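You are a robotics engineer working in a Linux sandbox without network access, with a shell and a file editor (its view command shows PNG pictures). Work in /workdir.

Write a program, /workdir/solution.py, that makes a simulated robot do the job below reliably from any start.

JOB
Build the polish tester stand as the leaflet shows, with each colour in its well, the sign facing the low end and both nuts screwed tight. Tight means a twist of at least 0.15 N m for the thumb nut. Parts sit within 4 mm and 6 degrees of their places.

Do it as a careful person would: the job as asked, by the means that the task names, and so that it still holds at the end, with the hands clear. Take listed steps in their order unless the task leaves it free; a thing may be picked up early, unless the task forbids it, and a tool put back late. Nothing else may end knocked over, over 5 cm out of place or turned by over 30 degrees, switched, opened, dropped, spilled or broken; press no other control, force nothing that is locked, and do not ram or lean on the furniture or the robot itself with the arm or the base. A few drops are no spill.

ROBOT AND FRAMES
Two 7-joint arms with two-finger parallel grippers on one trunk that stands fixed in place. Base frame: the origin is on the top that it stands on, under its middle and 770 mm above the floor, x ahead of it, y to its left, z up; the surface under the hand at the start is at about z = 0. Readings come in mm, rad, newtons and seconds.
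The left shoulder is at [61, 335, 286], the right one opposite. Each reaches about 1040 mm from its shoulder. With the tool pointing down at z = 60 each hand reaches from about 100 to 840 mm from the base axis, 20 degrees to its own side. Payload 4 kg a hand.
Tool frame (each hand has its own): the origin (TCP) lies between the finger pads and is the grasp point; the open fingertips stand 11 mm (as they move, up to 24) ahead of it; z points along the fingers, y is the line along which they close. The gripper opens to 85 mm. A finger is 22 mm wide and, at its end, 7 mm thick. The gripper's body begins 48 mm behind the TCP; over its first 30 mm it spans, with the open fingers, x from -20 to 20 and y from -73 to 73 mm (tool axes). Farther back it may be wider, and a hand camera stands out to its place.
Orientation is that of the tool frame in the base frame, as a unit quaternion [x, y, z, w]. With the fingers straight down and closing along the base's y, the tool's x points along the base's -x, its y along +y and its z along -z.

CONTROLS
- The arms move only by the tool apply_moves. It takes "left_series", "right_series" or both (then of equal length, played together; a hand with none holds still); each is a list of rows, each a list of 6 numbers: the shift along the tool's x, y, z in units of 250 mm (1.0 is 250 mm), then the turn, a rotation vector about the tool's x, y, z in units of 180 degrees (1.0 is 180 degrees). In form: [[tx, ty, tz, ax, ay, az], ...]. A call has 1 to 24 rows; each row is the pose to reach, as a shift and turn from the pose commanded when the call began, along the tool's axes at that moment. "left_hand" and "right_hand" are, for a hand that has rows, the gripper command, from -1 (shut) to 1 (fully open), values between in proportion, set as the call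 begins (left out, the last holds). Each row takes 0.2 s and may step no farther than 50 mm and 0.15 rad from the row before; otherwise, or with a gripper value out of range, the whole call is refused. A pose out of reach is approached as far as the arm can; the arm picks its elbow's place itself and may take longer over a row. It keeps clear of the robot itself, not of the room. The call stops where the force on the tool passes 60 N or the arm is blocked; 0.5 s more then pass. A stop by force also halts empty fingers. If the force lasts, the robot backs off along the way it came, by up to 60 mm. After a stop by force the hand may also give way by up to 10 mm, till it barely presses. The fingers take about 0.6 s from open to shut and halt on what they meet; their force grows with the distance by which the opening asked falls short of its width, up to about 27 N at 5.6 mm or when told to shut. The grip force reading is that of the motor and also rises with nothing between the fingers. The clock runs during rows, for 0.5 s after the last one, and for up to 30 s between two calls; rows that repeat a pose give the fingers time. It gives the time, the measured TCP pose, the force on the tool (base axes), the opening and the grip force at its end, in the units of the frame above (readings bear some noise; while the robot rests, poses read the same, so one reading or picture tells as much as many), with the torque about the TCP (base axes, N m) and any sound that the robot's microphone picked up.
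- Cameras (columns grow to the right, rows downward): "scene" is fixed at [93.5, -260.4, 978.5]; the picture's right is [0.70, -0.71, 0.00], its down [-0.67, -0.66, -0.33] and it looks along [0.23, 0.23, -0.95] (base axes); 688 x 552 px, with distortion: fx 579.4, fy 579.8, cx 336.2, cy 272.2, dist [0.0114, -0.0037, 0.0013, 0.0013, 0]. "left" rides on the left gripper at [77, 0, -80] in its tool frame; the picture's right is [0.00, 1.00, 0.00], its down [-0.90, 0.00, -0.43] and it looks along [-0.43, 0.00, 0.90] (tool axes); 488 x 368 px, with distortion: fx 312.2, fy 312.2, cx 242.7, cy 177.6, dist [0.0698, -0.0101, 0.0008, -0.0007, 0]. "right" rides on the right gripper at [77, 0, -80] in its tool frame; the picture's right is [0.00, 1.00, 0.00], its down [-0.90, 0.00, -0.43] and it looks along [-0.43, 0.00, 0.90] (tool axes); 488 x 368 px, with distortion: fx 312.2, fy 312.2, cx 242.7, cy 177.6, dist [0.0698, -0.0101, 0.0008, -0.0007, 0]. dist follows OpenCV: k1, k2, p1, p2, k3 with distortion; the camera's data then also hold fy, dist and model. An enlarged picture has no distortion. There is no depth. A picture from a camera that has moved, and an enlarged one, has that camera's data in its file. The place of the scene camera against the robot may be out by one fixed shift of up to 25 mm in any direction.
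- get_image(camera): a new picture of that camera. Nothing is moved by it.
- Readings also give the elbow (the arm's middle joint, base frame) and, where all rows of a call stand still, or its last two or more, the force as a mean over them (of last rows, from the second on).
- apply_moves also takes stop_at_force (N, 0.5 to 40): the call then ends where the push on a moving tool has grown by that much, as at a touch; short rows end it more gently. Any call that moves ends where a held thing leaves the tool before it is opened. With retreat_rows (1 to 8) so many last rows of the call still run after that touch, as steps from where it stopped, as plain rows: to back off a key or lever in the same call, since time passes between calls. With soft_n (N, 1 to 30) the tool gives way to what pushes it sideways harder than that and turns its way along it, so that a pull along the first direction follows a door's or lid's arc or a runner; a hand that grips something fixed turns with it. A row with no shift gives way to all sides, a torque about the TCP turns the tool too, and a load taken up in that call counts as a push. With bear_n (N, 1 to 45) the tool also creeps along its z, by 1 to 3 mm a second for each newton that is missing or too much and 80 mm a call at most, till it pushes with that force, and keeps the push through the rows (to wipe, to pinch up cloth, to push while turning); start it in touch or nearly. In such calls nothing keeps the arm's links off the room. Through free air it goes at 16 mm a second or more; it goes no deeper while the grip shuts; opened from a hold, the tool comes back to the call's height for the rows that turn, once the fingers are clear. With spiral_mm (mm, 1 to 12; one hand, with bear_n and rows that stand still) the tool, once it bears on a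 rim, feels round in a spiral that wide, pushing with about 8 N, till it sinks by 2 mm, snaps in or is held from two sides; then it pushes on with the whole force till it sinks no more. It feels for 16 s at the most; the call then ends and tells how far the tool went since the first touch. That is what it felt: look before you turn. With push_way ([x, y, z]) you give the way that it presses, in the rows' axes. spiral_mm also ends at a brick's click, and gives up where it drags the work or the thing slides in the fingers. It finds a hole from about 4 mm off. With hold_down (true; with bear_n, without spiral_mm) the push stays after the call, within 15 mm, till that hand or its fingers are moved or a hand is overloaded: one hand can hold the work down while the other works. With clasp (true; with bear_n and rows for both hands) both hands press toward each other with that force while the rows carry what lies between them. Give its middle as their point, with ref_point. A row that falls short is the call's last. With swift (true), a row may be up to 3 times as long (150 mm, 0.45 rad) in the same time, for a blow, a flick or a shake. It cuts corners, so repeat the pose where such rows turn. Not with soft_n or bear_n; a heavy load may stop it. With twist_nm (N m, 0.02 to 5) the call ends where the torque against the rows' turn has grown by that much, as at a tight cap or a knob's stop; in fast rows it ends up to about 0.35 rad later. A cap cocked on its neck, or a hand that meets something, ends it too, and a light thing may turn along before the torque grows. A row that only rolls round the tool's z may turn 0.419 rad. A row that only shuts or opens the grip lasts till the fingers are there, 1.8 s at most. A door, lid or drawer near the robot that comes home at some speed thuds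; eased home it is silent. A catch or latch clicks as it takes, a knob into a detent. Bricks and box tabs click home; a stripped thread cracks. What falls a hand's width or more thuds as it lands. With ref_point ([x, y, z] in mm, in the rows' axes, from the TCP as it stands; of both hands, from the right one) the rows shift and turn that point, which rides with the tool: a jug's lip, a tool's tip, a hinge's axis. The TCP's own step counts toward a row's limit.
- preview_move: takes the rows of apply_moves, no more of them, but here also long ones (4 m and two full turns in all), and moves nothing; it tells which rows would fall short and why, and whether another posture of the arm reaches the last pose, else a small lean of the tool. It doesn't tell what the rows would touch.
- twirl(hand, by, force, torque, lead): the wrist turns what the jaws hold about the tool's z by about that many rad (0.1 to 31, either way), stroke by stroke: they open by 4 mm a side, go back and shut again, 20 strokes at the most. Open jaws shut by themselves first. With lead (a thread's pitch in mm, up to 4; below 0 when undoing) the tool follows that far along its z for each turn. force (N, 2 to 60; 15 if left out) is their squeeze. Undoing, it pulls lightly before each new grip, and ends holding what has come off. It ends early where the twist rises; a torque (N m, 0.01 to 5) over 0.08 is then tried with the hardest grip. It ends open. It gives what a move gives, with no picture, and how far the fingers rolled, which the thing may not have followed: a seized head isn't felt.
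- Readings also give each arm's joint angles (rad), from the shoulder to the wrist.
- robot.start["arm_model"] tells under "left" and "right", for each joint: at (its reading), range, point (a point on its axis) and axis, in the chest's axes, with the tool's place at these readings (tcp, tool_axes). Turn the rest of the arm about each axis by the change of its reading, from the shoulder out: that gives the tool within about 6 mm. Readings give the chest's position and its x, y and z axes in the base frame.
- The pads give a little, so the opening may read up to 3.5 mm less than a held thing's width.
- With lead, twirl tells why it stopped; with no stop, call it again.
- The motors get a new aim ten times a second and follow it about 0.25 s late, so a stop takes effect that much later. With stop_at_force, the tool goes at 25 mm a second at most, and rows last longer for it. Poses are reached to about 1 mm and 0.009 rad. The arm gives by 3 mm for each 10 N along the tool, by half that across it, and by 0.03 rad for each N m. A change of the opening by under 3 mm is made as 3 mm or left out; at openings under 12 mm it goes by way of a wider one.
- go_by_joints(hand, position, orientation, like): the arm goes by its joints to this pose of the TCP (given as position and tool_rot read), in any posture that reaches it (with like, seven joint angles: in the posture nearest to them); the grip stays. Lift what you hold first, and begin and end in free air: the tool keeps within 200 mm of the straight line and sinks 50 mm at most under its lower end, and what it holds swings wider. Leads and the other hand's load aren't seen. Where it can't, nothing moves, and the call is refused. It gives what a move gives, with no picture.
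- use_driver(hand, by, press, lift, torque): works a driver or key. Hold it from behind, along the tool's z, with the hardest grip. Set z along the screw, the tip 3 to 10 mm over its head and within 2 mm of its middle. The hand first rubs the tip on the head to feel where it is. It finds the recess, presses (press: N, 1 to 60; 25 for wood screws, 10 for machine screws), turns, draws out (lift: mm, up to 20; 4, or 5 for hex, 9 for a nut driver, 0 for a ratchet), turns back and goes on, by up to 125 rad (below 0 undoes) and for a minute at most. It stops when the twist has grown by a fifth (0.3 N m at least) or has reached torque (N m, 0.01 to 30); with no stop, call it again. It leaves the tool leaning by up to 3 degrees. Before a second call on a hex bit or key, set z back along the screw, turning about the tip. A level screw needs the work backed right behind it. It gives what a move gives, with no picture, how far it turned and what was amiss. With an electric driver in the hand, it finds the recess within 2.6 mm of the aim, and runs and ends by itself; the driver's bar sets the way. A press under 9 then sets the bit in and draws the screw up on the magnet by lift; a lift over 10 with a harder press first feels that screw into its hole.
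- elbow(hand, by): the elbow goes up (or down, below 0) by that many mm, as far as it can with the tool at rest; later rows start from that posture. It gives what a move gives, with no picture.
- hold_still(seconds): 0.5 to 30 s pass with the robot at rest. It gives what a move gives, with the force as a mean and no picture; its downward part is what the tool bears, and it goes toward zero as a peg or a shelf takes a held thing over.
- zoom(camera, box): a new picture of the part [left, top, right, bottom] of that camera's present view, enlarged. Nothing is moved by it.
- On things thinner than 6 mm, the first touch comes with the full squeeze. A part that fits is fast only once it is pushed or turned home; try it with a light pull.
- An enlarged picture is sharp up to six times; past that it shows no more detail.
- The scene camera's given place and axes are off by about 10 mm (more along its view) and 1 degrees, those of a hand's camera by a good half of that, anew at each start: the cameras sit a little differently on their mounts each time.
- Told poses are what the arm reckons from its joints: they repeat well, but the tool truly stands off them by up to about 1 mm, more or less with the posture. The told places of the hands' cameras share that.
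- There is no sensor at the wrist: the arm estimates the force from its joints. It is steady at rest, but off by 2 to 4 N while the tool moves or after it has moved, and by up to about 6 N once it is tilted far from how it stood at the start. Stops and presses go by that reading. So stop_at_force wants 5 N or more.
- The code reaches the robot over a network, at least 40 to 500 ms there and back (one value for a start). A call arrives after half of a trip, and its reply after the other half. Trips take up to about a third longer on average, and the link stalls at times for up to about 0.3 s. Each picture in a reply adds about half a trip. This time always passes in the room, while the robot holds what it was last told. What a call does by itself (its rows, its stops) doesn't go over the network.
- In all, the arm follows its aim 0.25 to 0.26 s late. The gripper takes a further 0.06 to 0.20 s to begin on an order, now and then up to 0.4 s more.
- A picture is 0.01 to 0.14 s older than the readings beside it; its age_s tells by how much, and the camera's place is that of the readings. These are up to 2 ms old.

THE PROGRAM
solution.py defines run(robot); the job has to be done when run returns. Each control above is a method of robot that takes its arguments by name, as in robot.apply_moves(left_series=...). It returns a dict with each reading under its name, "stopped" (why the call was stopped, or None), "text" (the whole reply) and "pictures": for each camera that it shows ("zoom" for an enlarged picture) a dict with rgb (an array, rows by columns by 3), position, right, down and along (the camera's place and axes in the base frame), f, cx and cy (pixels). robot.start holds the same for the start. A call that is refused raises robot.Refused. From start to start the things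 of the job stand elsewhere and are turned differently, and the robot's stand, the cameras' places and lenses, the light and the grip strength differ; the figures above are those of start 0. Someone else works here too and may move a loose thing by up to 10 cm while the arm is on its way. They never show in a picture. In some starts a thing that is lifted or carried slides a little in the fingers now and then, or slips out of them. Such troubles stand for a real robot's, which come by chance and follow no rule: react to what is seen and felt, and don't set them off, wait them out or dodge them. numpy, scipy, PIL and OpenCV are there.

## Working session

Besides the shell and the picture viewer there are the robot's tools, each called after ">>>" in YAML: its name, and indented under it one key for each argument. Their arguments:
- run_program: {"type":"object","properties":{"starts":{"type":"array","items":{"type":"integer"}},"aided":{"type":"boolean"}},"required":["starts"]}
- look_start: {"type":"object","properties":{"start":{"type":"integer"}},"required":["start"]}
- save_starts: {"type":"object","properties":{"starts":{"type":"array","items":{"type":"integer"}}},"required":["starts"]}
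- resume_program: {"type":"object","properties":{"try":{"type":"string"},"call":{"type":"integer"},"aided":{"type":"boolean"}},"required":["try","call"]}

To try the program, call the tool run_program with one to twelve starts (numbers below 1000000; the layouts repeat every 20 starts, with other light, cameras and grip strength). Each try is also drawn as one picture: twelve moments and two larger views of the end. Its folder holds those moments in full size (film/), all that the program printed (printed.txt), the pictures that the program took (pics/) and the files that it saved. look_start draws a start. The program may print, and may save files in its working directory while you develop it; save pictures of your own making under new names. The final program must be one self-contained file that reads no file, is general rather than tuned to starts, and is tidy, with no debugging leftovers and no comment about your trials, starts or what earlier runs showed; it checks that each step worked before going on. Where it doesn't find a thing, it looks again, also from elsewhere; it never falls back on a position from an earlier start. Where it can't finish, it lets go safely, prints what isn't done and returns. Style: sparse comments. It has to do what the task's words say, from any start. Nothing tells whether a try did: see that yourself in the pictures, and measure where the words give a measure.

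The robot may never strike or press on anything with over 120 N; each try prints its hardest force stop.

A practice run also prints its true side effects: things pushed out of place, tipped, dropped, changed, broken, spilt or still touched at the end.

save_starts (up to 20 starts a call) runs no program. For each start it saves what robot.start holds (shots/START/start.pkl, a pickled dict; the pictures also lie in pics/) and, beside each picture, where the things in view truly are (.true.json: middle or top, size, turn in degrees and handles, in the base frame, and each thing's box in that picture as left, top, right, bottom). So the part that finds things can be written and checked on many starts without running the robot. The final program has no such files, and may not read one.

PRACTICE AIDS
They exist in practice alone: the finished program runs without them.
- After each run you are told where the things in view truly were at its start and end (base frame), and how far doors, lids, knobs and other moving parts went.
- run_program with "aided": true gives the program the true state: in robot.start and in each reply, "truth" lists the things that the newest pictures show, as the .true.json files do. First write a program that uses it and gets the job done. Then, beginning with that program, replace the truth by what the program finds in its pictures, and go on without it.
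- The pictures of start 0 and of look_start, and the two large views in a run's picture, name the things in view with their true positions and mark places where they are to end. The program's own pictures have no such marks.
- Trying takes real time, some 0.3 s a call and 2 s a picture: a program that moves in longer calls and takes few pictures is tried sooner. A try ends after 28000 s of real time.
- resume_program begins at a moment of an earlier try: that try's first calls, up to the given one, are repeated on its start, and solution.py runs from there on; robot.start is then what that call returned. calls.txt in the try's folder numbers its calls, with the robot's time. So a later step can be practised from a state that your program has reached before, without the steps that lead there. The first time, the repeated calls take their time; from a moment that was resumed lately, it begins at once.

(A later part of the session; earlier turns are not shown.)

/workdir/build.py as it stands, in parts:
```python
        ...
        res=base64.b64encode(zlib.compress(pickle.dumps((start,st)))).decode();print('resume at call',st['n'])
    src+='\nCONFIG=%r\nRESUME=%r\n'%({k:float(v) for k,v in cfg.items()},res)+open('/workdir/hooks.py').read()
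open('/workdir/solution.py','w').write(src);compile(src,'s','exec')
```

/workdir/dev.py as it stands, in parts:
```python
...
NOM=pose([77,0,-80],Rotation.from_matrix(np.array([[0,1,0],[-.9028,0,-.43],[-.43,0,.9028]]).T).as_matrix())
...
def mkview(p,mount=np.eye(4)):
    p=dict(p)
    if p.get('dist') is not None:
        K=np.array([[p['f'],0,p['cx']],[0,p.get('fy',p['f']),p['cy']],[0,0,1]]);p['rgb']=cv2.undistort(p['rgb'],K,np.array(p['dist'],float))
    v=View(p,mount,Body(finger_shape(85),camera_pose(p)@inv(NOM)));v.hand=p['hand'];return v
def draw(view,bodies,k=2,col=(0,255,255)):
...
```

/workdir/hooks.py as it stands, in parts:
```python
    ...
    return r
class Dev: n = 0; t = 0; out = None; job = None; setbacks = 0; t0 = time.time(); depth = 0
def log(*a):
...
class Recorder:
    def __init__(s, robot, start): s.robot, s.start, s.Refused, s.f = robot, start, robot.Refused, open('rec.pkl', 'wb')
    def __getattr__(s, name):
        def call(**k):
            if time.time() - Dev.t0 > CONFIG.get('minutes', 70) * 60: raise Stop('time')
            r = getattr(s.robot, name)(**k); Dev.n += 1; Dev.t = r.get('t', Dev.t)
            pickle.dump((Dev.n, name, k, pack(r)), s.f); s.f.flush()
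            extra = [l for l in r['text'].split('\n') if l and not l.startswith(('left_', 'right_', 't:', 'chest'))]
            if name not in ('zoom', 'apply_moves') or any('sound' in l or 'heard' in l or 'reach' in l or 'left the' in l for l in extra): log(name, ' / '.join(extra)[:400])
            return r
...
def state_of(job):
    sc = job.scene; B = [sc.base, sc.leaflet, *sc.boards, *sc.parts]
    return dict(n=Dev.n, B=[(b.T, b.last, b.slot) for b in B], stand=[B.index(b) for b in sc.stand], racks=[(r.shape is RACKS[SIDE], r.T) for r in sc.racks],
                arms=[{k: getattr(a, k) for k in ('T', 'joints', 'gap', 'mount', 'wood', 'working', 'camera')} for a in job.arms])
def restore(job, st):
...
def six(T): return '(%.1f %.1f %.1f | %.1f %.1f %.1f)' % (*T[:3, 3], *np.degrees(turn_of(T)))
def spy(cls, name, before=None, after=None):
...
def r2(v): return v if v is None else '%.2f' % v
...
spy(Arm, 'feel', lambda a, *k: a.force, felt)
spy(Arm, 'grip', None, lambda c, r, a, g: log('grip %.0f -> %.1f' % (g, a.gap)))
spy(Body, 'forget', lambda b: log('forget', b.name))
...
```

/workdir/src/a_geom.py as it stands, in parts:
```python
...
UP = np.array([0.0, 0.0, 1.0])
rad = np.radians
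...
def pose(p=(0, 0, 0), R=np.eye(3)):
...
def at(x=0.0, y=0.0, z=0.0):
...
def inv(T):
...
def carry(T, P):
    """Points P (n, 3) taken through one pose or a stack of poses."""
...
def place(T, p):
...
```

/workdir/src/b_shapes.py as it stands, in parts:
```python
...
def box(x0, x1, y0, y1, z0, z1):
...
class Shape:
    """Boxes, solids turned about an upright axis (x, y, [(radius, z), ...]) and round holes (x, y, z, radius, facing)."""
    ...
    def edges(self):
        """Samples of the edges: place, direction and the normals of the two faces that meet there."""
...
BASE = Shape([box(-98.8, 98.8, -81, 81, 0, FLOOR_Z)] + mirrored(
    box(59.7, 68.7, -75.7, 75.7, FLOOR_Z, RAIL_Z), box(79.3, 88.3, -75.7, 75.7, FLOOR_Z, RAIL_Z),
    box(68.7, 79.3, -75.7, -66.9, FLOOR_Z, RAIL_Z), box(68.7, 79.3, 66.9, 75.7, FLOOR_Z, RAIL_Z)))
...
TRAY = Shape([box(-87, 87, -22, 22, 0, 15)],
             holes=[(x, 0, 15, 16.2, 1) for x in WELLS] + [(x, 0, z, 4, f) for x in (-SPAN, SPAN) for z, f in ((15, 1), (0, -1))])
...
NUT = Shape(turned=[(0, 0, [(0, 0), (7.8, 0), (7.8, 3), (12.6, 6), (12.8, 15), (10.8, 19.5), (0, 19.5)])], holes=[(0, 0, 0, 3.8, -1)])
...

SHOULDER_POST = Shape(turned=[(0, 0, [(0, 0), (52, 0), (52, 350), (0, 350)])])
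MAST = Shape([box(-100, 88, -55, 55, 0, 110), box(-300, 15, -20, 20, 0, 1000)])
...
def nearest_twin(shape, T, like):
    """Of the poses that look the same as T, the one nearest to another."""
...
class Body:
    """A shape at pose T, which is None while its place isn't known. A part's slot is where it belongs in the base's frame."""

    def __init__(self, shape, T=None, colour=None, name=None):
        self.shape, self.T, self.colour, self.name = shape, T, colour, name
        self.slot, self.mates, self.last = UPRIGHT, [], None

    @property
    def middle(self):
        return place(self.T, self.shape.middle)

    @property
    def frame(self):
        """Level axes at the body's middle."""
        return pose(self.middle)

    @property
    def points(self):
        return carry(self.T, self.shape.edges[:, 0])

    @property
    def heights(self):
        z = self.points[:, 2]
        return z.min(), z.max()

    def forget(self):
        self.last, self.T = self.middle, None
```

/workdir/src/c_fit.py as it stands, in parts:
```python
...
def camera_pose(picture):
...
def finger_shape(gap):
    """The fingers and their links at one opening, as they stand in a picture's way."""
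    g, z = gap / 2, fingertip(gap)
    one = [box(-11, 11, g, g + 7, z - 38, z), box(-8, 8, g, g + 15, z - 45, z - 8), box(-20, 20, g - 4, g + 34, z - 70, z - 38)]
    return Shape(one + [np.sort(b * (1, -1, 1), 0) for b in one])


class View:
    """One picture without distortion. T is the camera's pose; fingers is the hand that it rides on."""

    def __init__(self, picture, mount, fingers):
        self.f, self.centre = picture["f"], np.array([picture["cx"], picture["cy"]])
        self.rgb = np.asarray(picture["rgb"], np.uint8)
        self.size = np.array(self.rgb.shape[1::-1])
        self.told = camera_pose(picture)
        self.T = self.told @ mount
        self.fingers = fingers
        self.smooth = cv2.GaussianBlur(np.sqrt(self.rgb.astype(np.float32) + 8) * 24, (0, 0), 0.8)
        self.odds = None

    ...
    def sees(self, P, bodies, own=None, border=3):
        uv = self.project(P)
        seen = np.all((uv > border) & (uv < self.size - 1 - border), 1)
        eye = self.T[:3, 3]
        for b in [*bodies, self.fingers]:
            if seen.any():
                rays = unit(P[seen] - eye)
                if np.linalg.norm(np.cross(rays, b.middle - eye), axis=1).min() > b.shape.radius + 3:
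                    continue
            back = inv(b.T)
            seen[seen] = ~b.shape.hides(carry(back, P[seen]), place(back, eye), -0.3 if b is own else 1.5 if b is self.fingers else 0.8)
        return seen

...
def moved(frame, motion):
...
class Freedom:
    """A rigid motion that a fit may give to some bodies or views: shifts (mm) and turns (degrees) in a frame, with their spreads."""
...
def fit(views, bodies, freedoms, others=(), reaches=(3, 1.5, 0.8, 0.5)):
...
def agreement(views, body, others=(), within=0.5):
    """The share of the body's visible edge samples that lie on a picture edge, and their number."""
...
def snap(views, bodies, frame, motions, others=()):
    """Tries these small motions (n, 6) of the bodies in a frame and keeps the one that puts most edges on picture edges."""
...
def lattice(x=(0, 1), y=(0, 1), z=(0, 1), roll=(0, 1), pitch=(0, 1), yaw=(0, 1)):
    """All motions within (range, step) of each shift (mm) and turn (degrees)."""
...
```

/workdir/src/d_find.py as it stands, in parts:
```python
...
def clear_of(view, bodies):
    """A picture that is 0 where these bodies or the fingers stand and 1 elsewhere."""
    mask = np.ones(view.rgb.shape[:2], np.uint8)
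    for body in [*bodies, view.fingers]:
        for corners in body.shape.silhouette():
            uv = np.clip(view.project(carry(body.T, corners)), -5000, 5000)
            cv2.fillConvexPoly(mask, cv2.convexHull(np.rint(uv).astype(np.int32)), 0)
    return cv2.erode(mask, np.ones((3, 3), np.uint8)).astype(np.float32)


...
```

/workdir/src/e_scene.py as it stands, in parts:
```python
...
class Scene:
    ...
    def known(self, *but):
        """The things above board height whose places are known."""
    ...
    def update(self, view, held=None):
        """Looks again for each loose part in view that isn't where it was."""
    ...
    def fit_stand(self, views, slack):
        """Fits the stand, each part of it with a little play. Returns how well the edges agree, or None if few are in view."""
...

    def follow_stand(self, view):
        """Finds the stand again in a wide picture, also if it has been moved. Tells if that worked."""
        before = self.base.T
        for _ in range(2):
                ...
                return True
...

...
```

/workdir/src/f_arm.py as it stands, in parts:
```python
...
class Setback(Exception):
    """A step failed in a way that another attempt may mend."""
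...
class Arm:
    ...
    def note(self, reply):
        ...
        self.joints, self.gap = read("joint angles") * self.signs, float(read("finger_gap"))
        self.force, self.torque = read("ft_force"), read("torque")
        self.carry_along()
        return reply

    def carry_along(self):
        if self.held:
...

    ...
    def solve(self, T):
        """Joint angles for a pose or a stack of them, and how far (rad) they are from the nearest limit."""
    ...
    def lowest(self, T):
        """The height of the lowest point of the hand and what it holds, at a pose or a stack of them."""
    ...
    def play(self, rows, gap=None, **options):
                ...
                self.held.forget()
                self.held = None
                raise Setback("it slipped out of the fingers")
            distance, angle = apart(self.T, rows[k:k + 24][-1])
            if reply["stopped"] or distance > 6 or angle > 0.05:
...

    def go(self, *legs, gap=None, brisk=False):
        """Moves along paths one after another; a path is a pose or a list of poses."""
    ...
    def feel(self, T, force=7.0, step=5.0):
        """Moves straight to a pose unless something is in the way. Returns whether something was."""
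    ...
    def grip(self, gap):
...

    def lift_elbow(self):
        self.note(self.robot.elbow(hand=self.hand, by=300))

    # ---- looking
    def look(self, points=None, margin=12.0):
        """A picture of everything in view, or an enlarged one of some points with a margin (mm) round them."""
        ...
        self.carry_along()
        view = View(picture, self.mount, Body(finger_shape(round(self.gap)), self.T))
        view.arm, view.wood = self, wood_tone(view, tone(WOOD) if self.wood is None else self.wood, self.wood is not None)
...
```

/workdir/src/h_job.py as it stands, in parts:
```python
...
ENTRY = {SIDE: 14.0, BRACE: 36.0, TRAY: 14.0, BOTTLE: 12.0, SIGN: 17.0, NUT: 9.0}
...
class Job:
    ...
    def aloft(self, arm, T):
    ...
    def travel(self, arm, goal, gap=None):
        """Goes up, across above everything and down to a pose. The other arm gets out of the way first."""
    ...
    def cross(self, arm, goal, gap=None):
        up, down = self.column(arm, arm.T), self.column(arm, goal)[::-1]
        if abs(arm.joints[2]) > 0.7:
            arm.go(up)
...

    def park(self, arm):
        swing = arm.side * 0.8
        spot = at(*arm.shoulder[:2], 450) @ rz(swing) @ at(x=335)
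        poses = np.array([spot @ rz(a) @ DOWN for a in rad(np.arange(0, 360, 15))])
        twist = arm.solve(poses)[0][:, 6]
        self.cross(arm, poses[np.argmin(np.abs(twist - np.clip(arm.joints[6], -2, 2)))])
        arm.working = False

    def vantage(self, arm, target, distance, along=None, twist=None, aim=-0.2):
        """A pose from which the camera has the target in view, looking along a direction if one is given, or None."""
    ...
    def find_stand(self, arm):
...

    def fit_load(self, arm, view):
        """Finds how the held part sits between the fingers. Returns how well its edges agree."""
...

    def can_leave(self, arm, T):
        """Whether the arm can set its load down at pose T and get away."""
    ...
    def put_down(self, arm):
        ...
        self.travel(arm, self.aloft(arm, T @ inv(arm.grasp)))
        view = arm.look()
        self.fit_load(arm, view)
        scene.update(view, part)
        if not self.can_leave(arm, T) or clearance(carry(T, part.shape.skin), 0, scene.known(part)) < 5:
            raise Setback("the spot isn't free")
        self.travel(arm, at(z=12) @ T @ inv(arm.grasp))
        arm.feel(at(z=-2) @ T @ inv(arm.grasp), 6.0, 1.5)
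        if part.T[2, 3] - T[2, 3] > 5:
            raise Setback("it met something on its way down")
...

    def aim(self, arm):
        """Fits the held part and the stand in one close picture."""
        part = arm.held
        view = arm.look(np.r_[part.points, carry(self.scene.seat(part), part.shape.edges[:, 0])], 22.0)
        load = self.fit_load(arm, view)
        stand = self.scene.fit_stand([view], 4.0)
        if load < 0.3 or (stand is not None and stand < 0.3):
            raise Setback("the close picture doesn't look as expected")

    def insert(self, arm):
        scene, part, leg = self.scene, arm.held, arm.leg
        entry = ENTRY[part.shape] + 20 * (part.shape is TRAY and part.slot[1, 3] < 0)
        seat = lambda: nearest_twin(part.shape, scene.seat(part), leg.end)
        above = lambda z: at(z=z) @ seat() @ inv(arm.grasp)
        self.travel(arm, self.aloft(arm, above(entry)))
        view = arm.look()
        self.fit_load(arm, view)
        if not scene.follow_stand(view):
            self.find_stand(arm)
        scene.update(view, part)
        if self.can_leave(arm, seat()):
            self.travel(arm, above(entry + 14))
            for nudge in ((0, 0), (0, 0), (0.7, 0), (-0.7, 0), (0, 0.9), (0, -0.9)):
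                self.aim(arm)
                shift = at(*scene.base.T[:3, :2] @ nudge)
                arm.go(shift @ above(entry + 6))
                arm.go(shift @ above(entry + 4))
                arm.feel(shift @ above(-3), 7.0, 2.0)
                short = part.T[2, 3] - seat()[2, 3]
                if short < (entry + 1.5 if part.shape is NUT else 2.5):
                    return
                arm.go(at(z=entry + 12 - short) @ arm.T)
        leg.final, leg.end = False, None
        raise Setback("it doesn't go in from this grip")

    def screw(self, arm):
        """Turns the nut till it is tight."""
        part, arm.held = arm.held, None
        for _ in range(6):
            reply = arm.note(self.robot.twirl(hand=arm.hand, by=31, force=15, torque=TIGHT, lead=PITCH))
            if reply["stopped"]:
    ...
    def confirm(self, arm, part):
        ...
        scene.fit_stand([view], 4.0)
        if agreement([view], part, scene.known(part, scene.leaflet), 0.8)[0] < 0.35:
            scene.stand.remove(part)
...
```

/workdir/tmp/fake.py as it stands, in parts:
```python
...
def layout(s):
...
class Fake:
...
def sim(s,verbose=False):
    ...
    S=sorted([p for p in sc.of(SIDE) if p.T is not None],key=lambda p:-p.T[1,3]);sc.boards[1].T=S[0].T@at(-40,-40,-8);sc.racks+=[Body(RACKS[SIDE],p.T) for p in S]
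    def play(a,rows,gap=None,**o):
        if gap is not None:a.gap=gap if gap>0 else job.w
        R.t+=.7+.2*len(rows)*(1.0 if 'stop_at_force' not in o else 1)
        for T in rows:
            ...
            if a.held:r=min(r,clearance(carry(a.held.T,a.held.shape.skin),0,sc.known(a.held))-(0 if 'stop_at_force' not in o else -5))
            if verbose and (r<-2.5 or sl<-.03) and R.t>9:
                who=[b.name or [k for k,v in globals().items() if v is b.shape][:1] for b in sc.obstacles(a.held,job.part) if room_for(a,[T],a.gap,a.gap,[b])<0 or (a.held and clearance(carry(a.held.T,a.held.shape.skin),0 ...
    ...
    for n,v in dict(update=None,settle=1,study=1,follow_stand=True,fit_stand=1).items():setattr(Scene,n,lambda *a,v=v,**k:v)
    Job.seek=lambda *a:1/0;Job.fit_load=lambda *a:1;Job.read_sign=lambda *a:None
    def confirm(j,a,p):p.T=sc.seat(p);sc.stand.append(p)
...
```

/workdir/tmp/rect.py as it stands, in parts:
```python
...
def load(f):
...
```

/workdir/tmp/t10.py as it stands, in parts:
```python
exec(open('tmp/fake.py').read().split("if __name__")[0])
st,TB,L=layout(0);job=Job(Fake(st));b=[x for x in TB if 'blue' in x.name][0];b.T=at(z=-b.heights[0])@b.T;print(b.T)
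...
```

View /workdir/tmp/a.png

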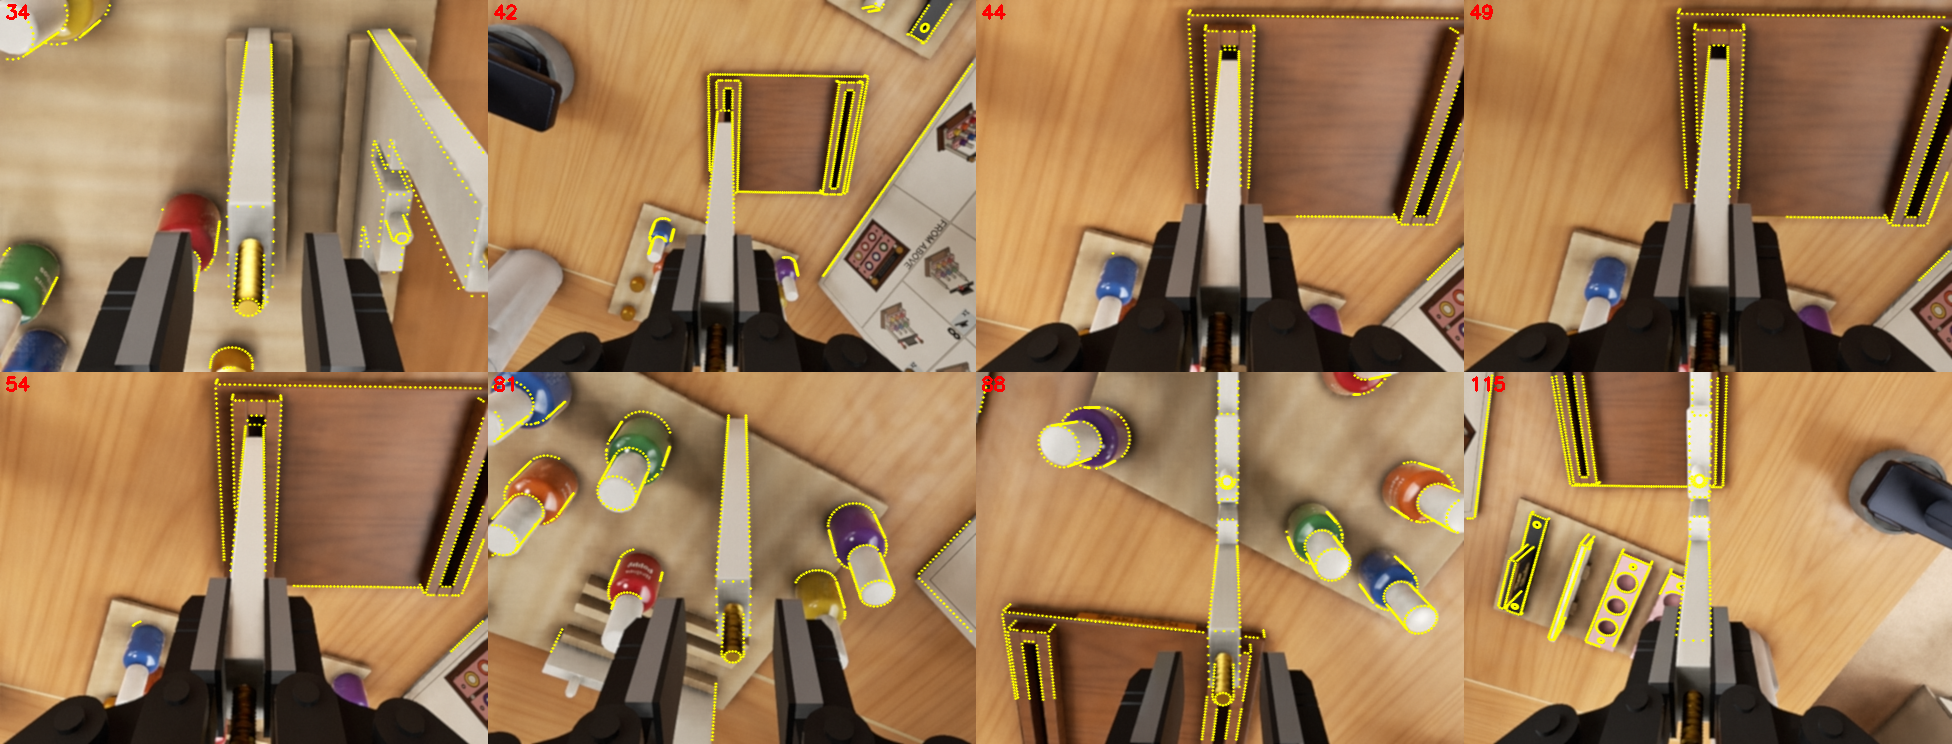

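```bash
cd /workdir; for s in 8 10; do grep -E "=====|load|feel True|feel False.*\(|SETB|study" runs/008_start$s/log.txt | cut -c1-130; echo; done | grep -v "^$" | head -90; python3 -c "
import pickle;s=pickle.load(open('shots/0/start.pkl','rb'));print(s['arm_model']['right']['range'])"
```

```text
[30 51s] ===== side
[36 67s] study 0.87 (0.1 0.2 0.9 | 0.3 -0.1 -0.2) [ 355.  -279.5   93. ] 1.00
[44 80s] load 0.97 (1.0 -2.1 -1.4 | -0.9 -0.0 -0.0)
[48 86s] load 0.98 (1.0 -2.1 -1.2 | -0.9 -0.0 -0.0)
[51 91s] feel True to go 14.6 F [ 1.  -1.3  2.9] (-0.2 -0.9 12.1 | -0.4 0.1 0.3) q3 -0.41
[53 92s] load 0.98 (1.0 -3.1 -0.5 | -1.3 -0.0 -0.0)
[56 96s] feel True to go 14.8 F [-1.7  1.6  2.5] (-0.3 0.4 11.9 | -0.1 -0.0 -0.3) q3 -0.41
[58 97s] load 0.98 (0.9 -4.6 0.4 | -2.0 0.0 -0.0)
[61 102s] feel True to go 14.8 F [-2.3 -2.1  2.1] (1.2 0.6 11.5 | 0.3 -0.2 -0.2) q3 -0.42
[63 103s] load 0.98 (1.2 -4.7 0.6 | -2.1 -0.1 -0.0)
[66 108s] feel True to go 14.9 F [-0.4 -1.2  0.3] (-0.8 0.1 12.1 | -0.2 -0.1 0.4) q3 -0.41
[68 109s] load 0.99 (1.0 -5.8 1.4 | -2.6 -0.0 -0.0)
[71 114s] feel True to go 15.2 F [ 0.  -0.4  3.4] (0.4 0.9 12.5 | -0.3 0.1 -0.3) q3 -0.41
[73 115s] load 0.99 (1.0 -6.6 2.0 | -3.0 -0.0 -0.0)
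[76 120s] feel True to go 15.2 F [ 1.3 -3.2  1.5] (-0.5 -1.1 12.4 | -0.2 0.4 -0.1) q3 -0.41
[77 121s] SETBACK <run_path>.Setback: it doesn't go in from this grip
[80 127s] load 0.97 (0.9 -3.5 1.0 | -1.9 0.0 -0.0)
[95 156s] study 0.76 (-0.5 1.5 -0.1 | 0.5 0.1 -0.1) [395.8 223.5  93.5] 1.00
[103 169s] load 0.76 (0.4 0.2 0.2 | -0.1 -0.0 0.1)
[107 174s] load 0.77 (0.2 1.0 -1.3 | 0.5 0.1 0.2)
[110 180s] feel True to go 4.2 F [1.1 0.3 0.3] (0.3 -0.3 1.6 | -0.4 0.0 -0.1) q3 -2.63
[113 182s] ===== side
[120 194s] study 0.90 (0.0 0.7 0.9 | 0.3 0.1 0.0) [ 355.3 -334.4   92.9] 1.00
[126 204s] load 0.97 (1.1 -2.0 -3.0 | -0.8 -0.1 -0.0)
[128 207s] load 0.98 (1.1 -2.1 -2.6 | -0.9 -0.0 -0.0)
[131 212s] feel True to go 12.4 F [-1.1 -1.4  1.1] (-0.9 -1.9 10.0 | -0.5 0.2 -0.1) q3 0.07
[133 213s] load 0.99 (1.0 -3.1 -1.8 | -1.4 -0.0 -0.0)
[136 218s] feel True to go 12.7 F [-3.4 -0.6  1.6] (0.4 0.5 9.5 | 0.3 -0.1 0.0) q3 0.07
[138 219s] load 0.98 (1.2 -3.1 -1.5 | -1.4 -0.1 -0.0)
[141 224s] feel True to go 12.8 F [-2.4 -0.4  0.9] (0.5 0.0 10.0 | -0.2 -0.1 0.0) q3 0.07
[143 225s] load 0.99 (1.1 -2.9 -1.3 | -1.3 -0.0 -0.0)
[146 229s] feel True to go 13.4 F [ 2.2  1.5 -0.1] (0.1 0.1 10.5 | -0.2 0.0 0.1) q3 0.07
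[148 230s] load 0.98 (1.3 -2.9 -1.1 | -1.3 -0.1 -0.0)
[151 235s] feel True to go 13.5 F [-1.6 -1.7  0.5] (0.4 1.0 10.5 | -0.1 -0.1 0.1) q3 0.07
[153 236s] load 0.99 (1.2 -2.9 -0.8 | -1.4 -0.1 -0.0)
[156 242s] feel False to go 1.3 F [0.  0.5 3.8] (1.4 -1.0 -1.5 | -0.4 -0.5 0.1) q3 0.07
[159 245s] ===== brace
[163 253s] study 0.96 (1.0 0.1 1.8 | 1.1 -0.6 -0.0) [348.9 300.7  27. ] 1.00
[170 267s] load 0.93 (-0.1 1.0 -3.0 | -0.0 1.0 -0.1)
[172 270s] load 0.98 (0.1 0.9 -2.3 | 0.0 1.0 -0.1)
[175 274s] feel True to go 37.3 F [-0.7 -1.2  1.4] (-1.0 -0.0 34.2 | -0.1 0.2 -0.2) q3 0.32
[177 275s] load 0.98 (0.4 0.9 -1.8 | 0.0 0.6 -0.1)
[180 280s] feel True to go 41.4 F [-0.9  0.  -2.3] (-1.7 -0.0 38.3 | 0.1 0.6 -0.0) q3 0.32
[182 281s] load 0.94 (0.3 0.9 -0.7 | 0.0 1.8 -0.1)
[185 286s] feel True to go 38.4 F [-1.7  0.6 -0.5] (1.0 -0.1 35.4 | -0.2 -0.5 -0.0) q3 0.32
[187 287s] load 0.94 (0.6 1.0 -0.4 | 0.0 1.3 -0.1)
[190 291s] feel True to go 42.5 F [ 0.6  2.5 -1.3] (-1.2 0.2 39.5 | -0.1 0.5 0.1) q3 0.32
[192 292s] load 0.94 (0.2 1.0 0.3 | -0.0 1.9 -0.1)
[195 296s] feel True to go 43.0 F [-1.5 -0.7 -2.1] (-1.2 0.6 40.0 | -0.2 0.5 -0.3) q3 0.32
[197 297s] load 0.98 (-0.8 1.0 0.8 | -0.0 2.2 -0.1)
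[200 302s] feel True to go 39.3 F [-1.5  0.4  1.1] (-0.1 -1.0 36.3 | 0.2 -0.3 -0.0) q3 0.31
[201 303s] SETBACK <run_path>.Setback: it doesn't go in from this grip
[32 50s] ===== side
[38 66s] study 0.90 (0.8 0.3 0.2 | 0.3 -0.1 -0.1) [ 365.1 -276.8   92.1] 1.00
[46 79s] load 0.95 (1.5 3.2 6.4 | 0.8 -0.2 -0.0)
[48 81s] load 0.99 (1.5 1.0 6.9 | 0.2 -0.2 -0.1)
[51 86s] feel True to go 9.1 F [ 2.2 -0.6 -1.3] (-0.2 0.3 6.2 | -0.1 0.1 0.0) q3 -0.33
[53 87s] load 0.99 (1.5 -10.0 17.0 | -5.3 -0.2 -0.0)
[56 92s] feel True to go 13.1 F [ 2.7 -3.  -1.9] (-0.1 0.4 10.1 | 0.0 -0.2 0.0) q3 -0.28
[58 92s] load 0.99 (1.6 -22.9 18.2 | -11.9 -0.2 -0.0)
[61 98s] feel True to go 5.5 F [ 1.9 -4.2  2.3] (1.0 -0.1 2.3 | 0.1 0.1 0.0) q3 -0.22
[64 100s] ===== side
[70 110s] study 0.87 (0.7 -0.5 0.2 | 0.0 -0.0 -0.1) [ 369.5 -331.6   92. ] 1.00
[78 122s] load 0.94 (1.6 4.7 -6.4 | 1.7 -0.2 -0.0)
[80 125s] load 0.99 (1.7 -1.3 -2.3 | -0.8 -0.2 -0.0)
[83 129s] feel True to go 14.3 F [ 2.9 -0.7  2.2] (1.1 0.0 11.4 | -0.1 -0.1 -0.2) q3 -0.16
[85 130s] load 0.99 (1.3 -1.1 -2.1 | -0.7 -0.0 -0.0)
[88 135s] feel True to go 14.1 F [-0.3 -1.9  0.8] (1.4 -0.3 11.2 | -0.1 -0.4 -0.2) q3 -0.15
[90 136s] load 0.99 (1.0 -1.0 -1.9 | -0.7 0.1 0.0)
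[93 140s] feel True to go 14.0 F [0.7 1.6 0. ] (1.8 0.9 11.0 | -0.1 -0.3 0.2) q3 -0.14
[95 141s] load 0.99 (1.4 -2.9 -0.7 | -1.6 -0.0 0.0)
[98 146s] feel False to go 1.7 F [1.7 0.9 4. ] (-0.7 -0.4 -1.0 | -0.4 0.0 -0.0) q3 -0.13
[101 148s] ===== brace
[108 162s] study 0.97 (1.9 0.2 2.1 | 0.9 -0.8 0.0) [326.6 285.4  26.4] 1.00
[114 174s] load 0.49 (-5.3 -1.4 10.3 | 0.3 -0.4 0.0)
[114 174s] SETBACK <run_path>.Setback: it doesn't go in from this grip
[[-3.05433, 3.05433], [-2.19911, 2.19911], [-3.05433, 3.05433], [0.03491, 2.53073], [-3.05433, 3.05433], [-2.04204, 2.04204], [-3.05433, 3.05433]]
```

```bash
cd /workdir; python3 - <<'E'
s=open('src/c_fit.py').read()
s=s.replace('''    one = [box(-11, 11, g, g + 7, z - 38, z), box(-8, 8, g, g + 15, z - 45, z - 8), box(-20, 20, g - 4, g + 34, z - 70, z - 38)]
''','''    one = [box(-11, 11, g + 1.2, g + 7, z - 38, z), box(-8, 8, g + 2, g + 15, z - 45, z - 8), box(-20, 20, g + 0.5, g + 34, z - 70, z - 38)]
''')
s=s.replace('''T is the camera's pose; fingers is the hand that it rides on."""''','''T is the camera's pose; blinds are the pieces of the hands that stand in its way."""''')
s=s.replace("def __init__(self, picture, mount, fingers):","def __init__(self, picture, mount, blinds):").replace("self.fingers = fingers","self.blinds = blinds")
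s=s.replace("for b in [*bodies, self.fingers]:","for b in [*bodies, *self.blinds]:").replace("1.5 if b is self.fingers else 0.8","1.5 if b in self.blinds else 0.8")
open('src/c_fit.py','w').write(s)
s=open('src/d_find.py').read()
s=s.replace("[*bodies, view.fingers]","[*bodies, *view.blinds]")
open('src/d_find.py','w').write(s)
s=open('dev.py').read()
s=s.replace("Body(finger_shape(85),camera_pose(p)@inv(NOM)))","[Body(finger_shape(85),camera_pose(p)@inv(NOM))])")
open('dev.py','w').write(s)
s=open('src/b_shapes.py').read()
s=s.replace('''SHOULDER_POST =''','''HAND = Shape([box(-22, 22, -66, 66, -95, -48), box(55, 100, -22, 22, -108, -66), box(-66, 0, -24, 24, -122, -70)],
             [(0, 0, [(0, -320), (46, -320), (46, -85), (0, -85)])])
SHOULDER_POST =''')
open('src/b_shapes.py','w').write(s)
s=open('src/f_arm.py').read()
s=s.replace("Body(finger_shape(round(self.gap)), self.T))","[self.fingers])")
s=s.replace('''    def carry_along(self):''','''    @property
    def fingers(self):
        return Body(finger_shape(round(self.gap)), self.T)

    def carry_along(self):''')
s=s.replace('''        self.force, self.torque = read("ft_force"), read("torque")
''','''        self.force, self.torque, self.elbow = read("ft_force"), read("torque"), read("elbow")
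''')
s=s.replace('''                self.held = None
                raise Setback("it slipped''','''                self.held = None
                self.grip(85)
                raise Setback("it slipped''')
s=s.replace('''    def lift_elbow(self):
        self.note(self.robot.elbow(hand=self.hand, by=300))
''','''    def work_in(self, force):
        """Bears down and feels round for the way in."""
        self.play([self.T] * 2, bear_n=force, spiral_mm=3, push_way=(-self.T[2, :3]).tolist())

    @property
    def sag(self):
        """How much lower the elbow is than it could be."""
        return self.shoulder[2] + self.upper * np.cos(self.solve(self.T)[0][1]) - self.elbow[2]

    def lift_elbow(self):
        self.note(self.robot.elbow(hand=self.hand, by=round(self.sag)))
''')
open('src/f_arm.py','w').write(s)

s=open('src/e_scene.py').read()
s=s.replace('''    def follow_stand(self, view):''','''    def line_up(self, view):
        """Corrects the pose of a far camera by how the stand lies in its picture."""
        others, trial = self.known(self.leaflet, *self.stand), [Body(b.shape, b.T) for b in self.stand]
        toward = pose(self.base.middle + 60 * UP, view.T[:3, :3])
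        snap([view], trial, toward, lattice((9, 0.6), (9, 0.6)), others)
        view.T = self.base.T @ inv(trial[0].T) @ view.T
        fit([view], self.stand, [Freedom([view], toward, 2, 0.15)], others, (1.5, 1, 0.7))

    def follow_stand(self, view):''')
open('src/e_scene.py','w').write(s)

s=open('src/h_job.py').read()
s=s.replace("if abs(arm.joints[2]) > 0.7:","if arm.sag > 45:")
a=s.index("    def park(self, arm):");b=s.index("    def vantage(")
s=s[:a]+'''    def park(self, arm):
        """Leaves an arm at its own side, with its camera on the stand."""
        target = np.array([300, 0, 110.0]) if self.scene.base.T is None else self.scene.base.middle + 100 * UP
        ray = target - (300, 620 * arm.side, 500)
        self.cross(arm, self.vantage(arm, target, np.linalg.norm(ray), ray, twist=0, aim=-0.1), 85)
        arm.working = False

'''+s[b:]
a=s.index("    def fit_load(self, arm, view):");b=s.index("    def can_leave(")
s=s[:a]+'''    def watch(self, arm, points):
        """A picture from the parked hand of what the working one does at the stand."""
        view = self.arms[arm is self.arms[0]].look(points, 35.0)
        view.blinds += [arm.fingers, Body(HAND, arm.T)]
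        self.scene.line_up(view)
        return view

    def fit_load(self, arm, views):
        """Finds how the held part sits between the fingers, where it may have slid. Returns how well its edges agree."""
        part, others = arm.held, self.scene.known(arm.held, self.scene.leaflet)
        pads, best = arm.T @ at(z=6), 0
        for pitch in (None, 0, -5, 5, -10, 10, -16, 16, -24, 24):
            trial = Body(part.shape, moved(pads, [0, 0, 0, 0, rad(pitch or 0), 0]) @ part.T)
            if pitch is not None:
                snap(views, [trial], pads, lattice(x=(14, 1), z=(18, 1), pitch=(4, min(2.0, 50 / part.shape.radius))), others)
            fit(views, [trial], [Freedom([trial], pads, (2, 0.7, 2), (0.5, 1.5, 0.5))], others, (1.5, 1, 0.6, 0.5))
            share = np.mean([share * count / (count + 8) for view in views for share, count in [agreement([view], trial, others)]])
            if share > best + 0.04:
                best, found = share, trial.T
            if best > 0.75:
                break
        if best > 0.3:
            arm.grasp = inv(arm.T) @ found
            arm.carry_along()
        return best

'''+s[b:]
s=s.replace('''        view = arm.look()
        self.fit_load(arm, view)
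        scene.update(view, part)
''','''        scene.update(arm.look(), part)
''').replace('''        arm.feel(at(z=-2) @ T @ inv(arm.grasp), 6.0, 1.5)
''','''        self.fit_load(arm, [arm.look(part.points)])
        arm.go(at(z=8) @ T @ inv(arm.grasp))
        arm.feel(at(z=-2) @ T @ inv(arm.grasp), 6.0, 1.5)
''').replace("self.travel(arm, at(z=12) @ T @ inv(arm.grasp))","self.travel(arm, at(z=25) @ T @ inv(arm.grasp))")
a=s.index("    def aim(self, arm):");b=s.index("    def screw(")
s=s[:a]+'''    def aim(self, arm):
        """Fits the stand and the held part in a close picture from each hand."""
        part = arm.held
        points = np.r_[part.points, carry(self.scene.seat(part), part.shape.edges[:, 0])]
        own = arm.look(points, 25.0)
        stand = self.scene.fit_stand([own], 4.0)
        if self.fit_load(arm, [own, self.watch(arm, points)]) < 0.3 or (stand is not None and stand < 0.3):
            raise Setback("the close pictures don't look as expected")

    def insert(self, arm):
        scene, part, leg = self.scene, arm.held, arm.leg
        entry = ENTRY[part.shape] + 20 * (part.shape is TRAY and part.slot[1, 3] < 0)
        seat = lambda: nearest_twin(part.shape, scene.seat(part), leg.end)
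        above = lambda z: at(z=z) @ seat() @ inv(arm.grasp)
        short = lambda: part.T[2, 3] - seat()[2, 3]
        self.travel(arm, self.aloft(arm, above(entry)))
        view = arm.look()
        if not scene.follow_stand(view):
            self.find_stand(arm)
        scene.update(view, part)
        if self.can_leave(arm, seat()):
            self.travel(arm, above(entry + 28))
            self.aim(arm)
            for nudge in ((0, 0), (0, 0), (0, 0.9), (0, -0.9)):
                arm.go(above(entry + 8))
                self.aim(arm)
                shift = at(*scene.base.T[:3, :2] @ nudge)
                arm.go(shift @ above(entry + 4))
                arm.feel(shift @ above(-3), 7.0, 2.0)
                if part.shape is NUT:
                    return
                if short() > 2.5:
                    self.aim(arm)
                    arm.work_in(14)
                self.aim(arm)
                if short() < 2.5:
                    return
                arm.go(at(z=entry + 8 - short()) @ arm.T)
        leg.final, leg.end = False, None
        raise Setback("it doesn't go in from this grip")

'''+s[b:]
s=s.replace('''        if agreement([view], part, scene.known(part, scene.leaflet), 0.8)[0] < 0.35:''','''        if agreement([view, self.watch(arm, part.points)], part, scene.known(part, scene.leaflet), 0.8)[0] < 0.35:''')
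open('src/h_job.py','w').write(s)
s=open('hooks.py').read()
s=s.replace("spy(Arm, 'grip',","""spy(Arm, 'work_in', lambda a, f: a.T, lambda c, r, a, f: log('work_in', (a.T[:3, 3] - c[:3, 3]) @ Dev.job.scene.base.T[:3, :3], a.force, Dev.text))
spy(Scene, 'line_up', lambda s, v: v.T, lambda c, r, s, v: log('line_up', (place(v.T @ inv(c), s.base.middle) - s.base.middle) @ v.T[:3, :3], [r2(agreement([v], b, s.known())[0]) for b in s.stand[:4]]))
def aimed(c, r, j, a): p = a.held; log('   part vs seat', six(inv(nearest_twin(p.shape, j.scene.seat(p), p.T)) @ p.T))
spy(Job, 'aim', None, aimed)
spy(Arm, 'grip',""")
s=s.replace("            if name not in ('zoom'","            extra = [l for l in extra if 'joints allow' not in l]; Dev.text = ' / '.join(extra)[:300]\n            if name not in ('zoom'")
s=s.replace("t0 = time.time(); depth = 0","t0 = time.time(); text = ''")
s=s.replace("('T', 'joints',","('T', 'elbow', 'joints',")
open('hooks.py','w').write(s)
s=open('tmp/fake.py').read()
s=s.replace("Job.fit_load=","Arm.sag=0;Job.watch=Job.aim=lambda *a:None;Job.fit_load=").replace("if verbose and (r<-2.5 or sl<-.03) and R.t>9","if verbose and (r<-2.5 or sl<-.03)")
s=s.replace("    def play(a,rows,gap=None,**o):\n","    def play(a,rows,gap=None,**o):\n        if 'bear_n' in o:return\n")
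open('tmp/fake.py','w').write(s)
E
python3 tmp/fake.py 11 7 2>&1 | cut -c1-200 | tail -14
cat > tmp/t11.py <<'E'
exec(open('tmp/fake.py').read().split("if __name__")[0])
for s in (0,3,7,11):
    st,TB,L=layout(s);job=Job(Fake(st));job.scene.base.T=[b for b in TB if b.shape is BASE][0].T
    job.cross=lambda a,T,g:print(s,a.hand,T[:3,3].round(),T[:3,2].round(2),T[:3,0].round(2),a.solve(T)[0].round(1),a.lowest(T).round())
    for a in job.arms:job.park(a)
E
python3 tmp/t11.py
```

```text
  File "/workdir/src/h_job.py", line 61, in cross
    up, down = self.column(arm, arm.T), self.column(arm, goal)[::-1]
                                        ~~~~~~~~~~~^^^^^^^^^^^
  File "/workdir/src/h_job.py", line 43, in column
    rise = self.ceiling(arm) - arm.lowest(T)
                               ~~~~~~~~~~^^^
  File "/workdir/src/f_arm.py", line 89, in lowest
    return (T[..., 2, :3] @ B[:, :3].T - B[:, 3]).min(-1) + T[..., 2, 3]
            ~^^^^^^^^^^^^
TypeError: 'NoneType' object is not subscriptable
oran right False ['travel', 'park', 'cross'] [ 430. -618.  244.] [ 0.  0. -1.] r-35 s0.44 [-0.7  0.4 -0.   1.5  0.   1.2  2.5] [['FURNITURE']]
oran right False ['travel', 'park', 'cross'] [ 441. -598.  259.] [ 0. -0. -1.] r-15 s0.51 [-0.6  0.4 -0.   1.5 -0.   1.2  2.4] [['FURNITURE']]
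11 t=126 FAIL side TypeError("'NoneType' object is not subscriptable") | FAIL side TypeError("'NoneType' object is not subscriptable") | FAIL brace TypeError("'NoneType' object is not subscriptable") 
7 t=0 FAIL side TypeError("'NoneType' object is not subscriptable") | FAIL side TypeError("'NoneType' object is not subscriptable") | FAIL brace TypeError("'NoneType' object is not subscriptable") | FTraceback (most recent call last):
  File "/workdir/tmp/t11.py", line 5, in <module>
    for a in job.arms:job.park(a)
                      ~~~~~~~~^^^
  File "/workdir/src/h_job.py", line 73, in park
    self.cross(arm, self.vantage(arm, target, np.linalg.norm(ray), ray, twist=0, aim=-0.1), 85)
    ~~~~~~~~~~^^^^^^^^^^^^^^^^^^^^^^^^^^^^^^^^^^^^^^^^^^^^^^^^^^^^^^^^^^^^^^^^^^^^^^^^^^^^^^^^^
  File "/workdir/tmp/t11.py", line 4, in <lambda>
    job.cross=lambda a,T,g:print(s,a.hand,T[:3,3].round(),T[:3,2].round(2),T[:3,0].round(2),a.solve(T)[0].round(1),a.lowest(T).round())
                                          ~^^^^^^
TypeError: 'NoneType' object is not subscriptable
```

```bash
cd /workdir; ls; wc -l src/*.py
```

```text
build.py
dev.py
exp
hooks.py
mont.py
pics
replay.py
runs
shots
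solution.py
src
start0
tmp
   87 src/a_geom.py
  205 src/b_shapes.py
  205 src/c_fit.py
  180 src/d_find.py
  232 src/e_scene.py
  172 src/f_arm.py
  138 src/g_plan.py
  414 src/h_job.py
 1633 total
```

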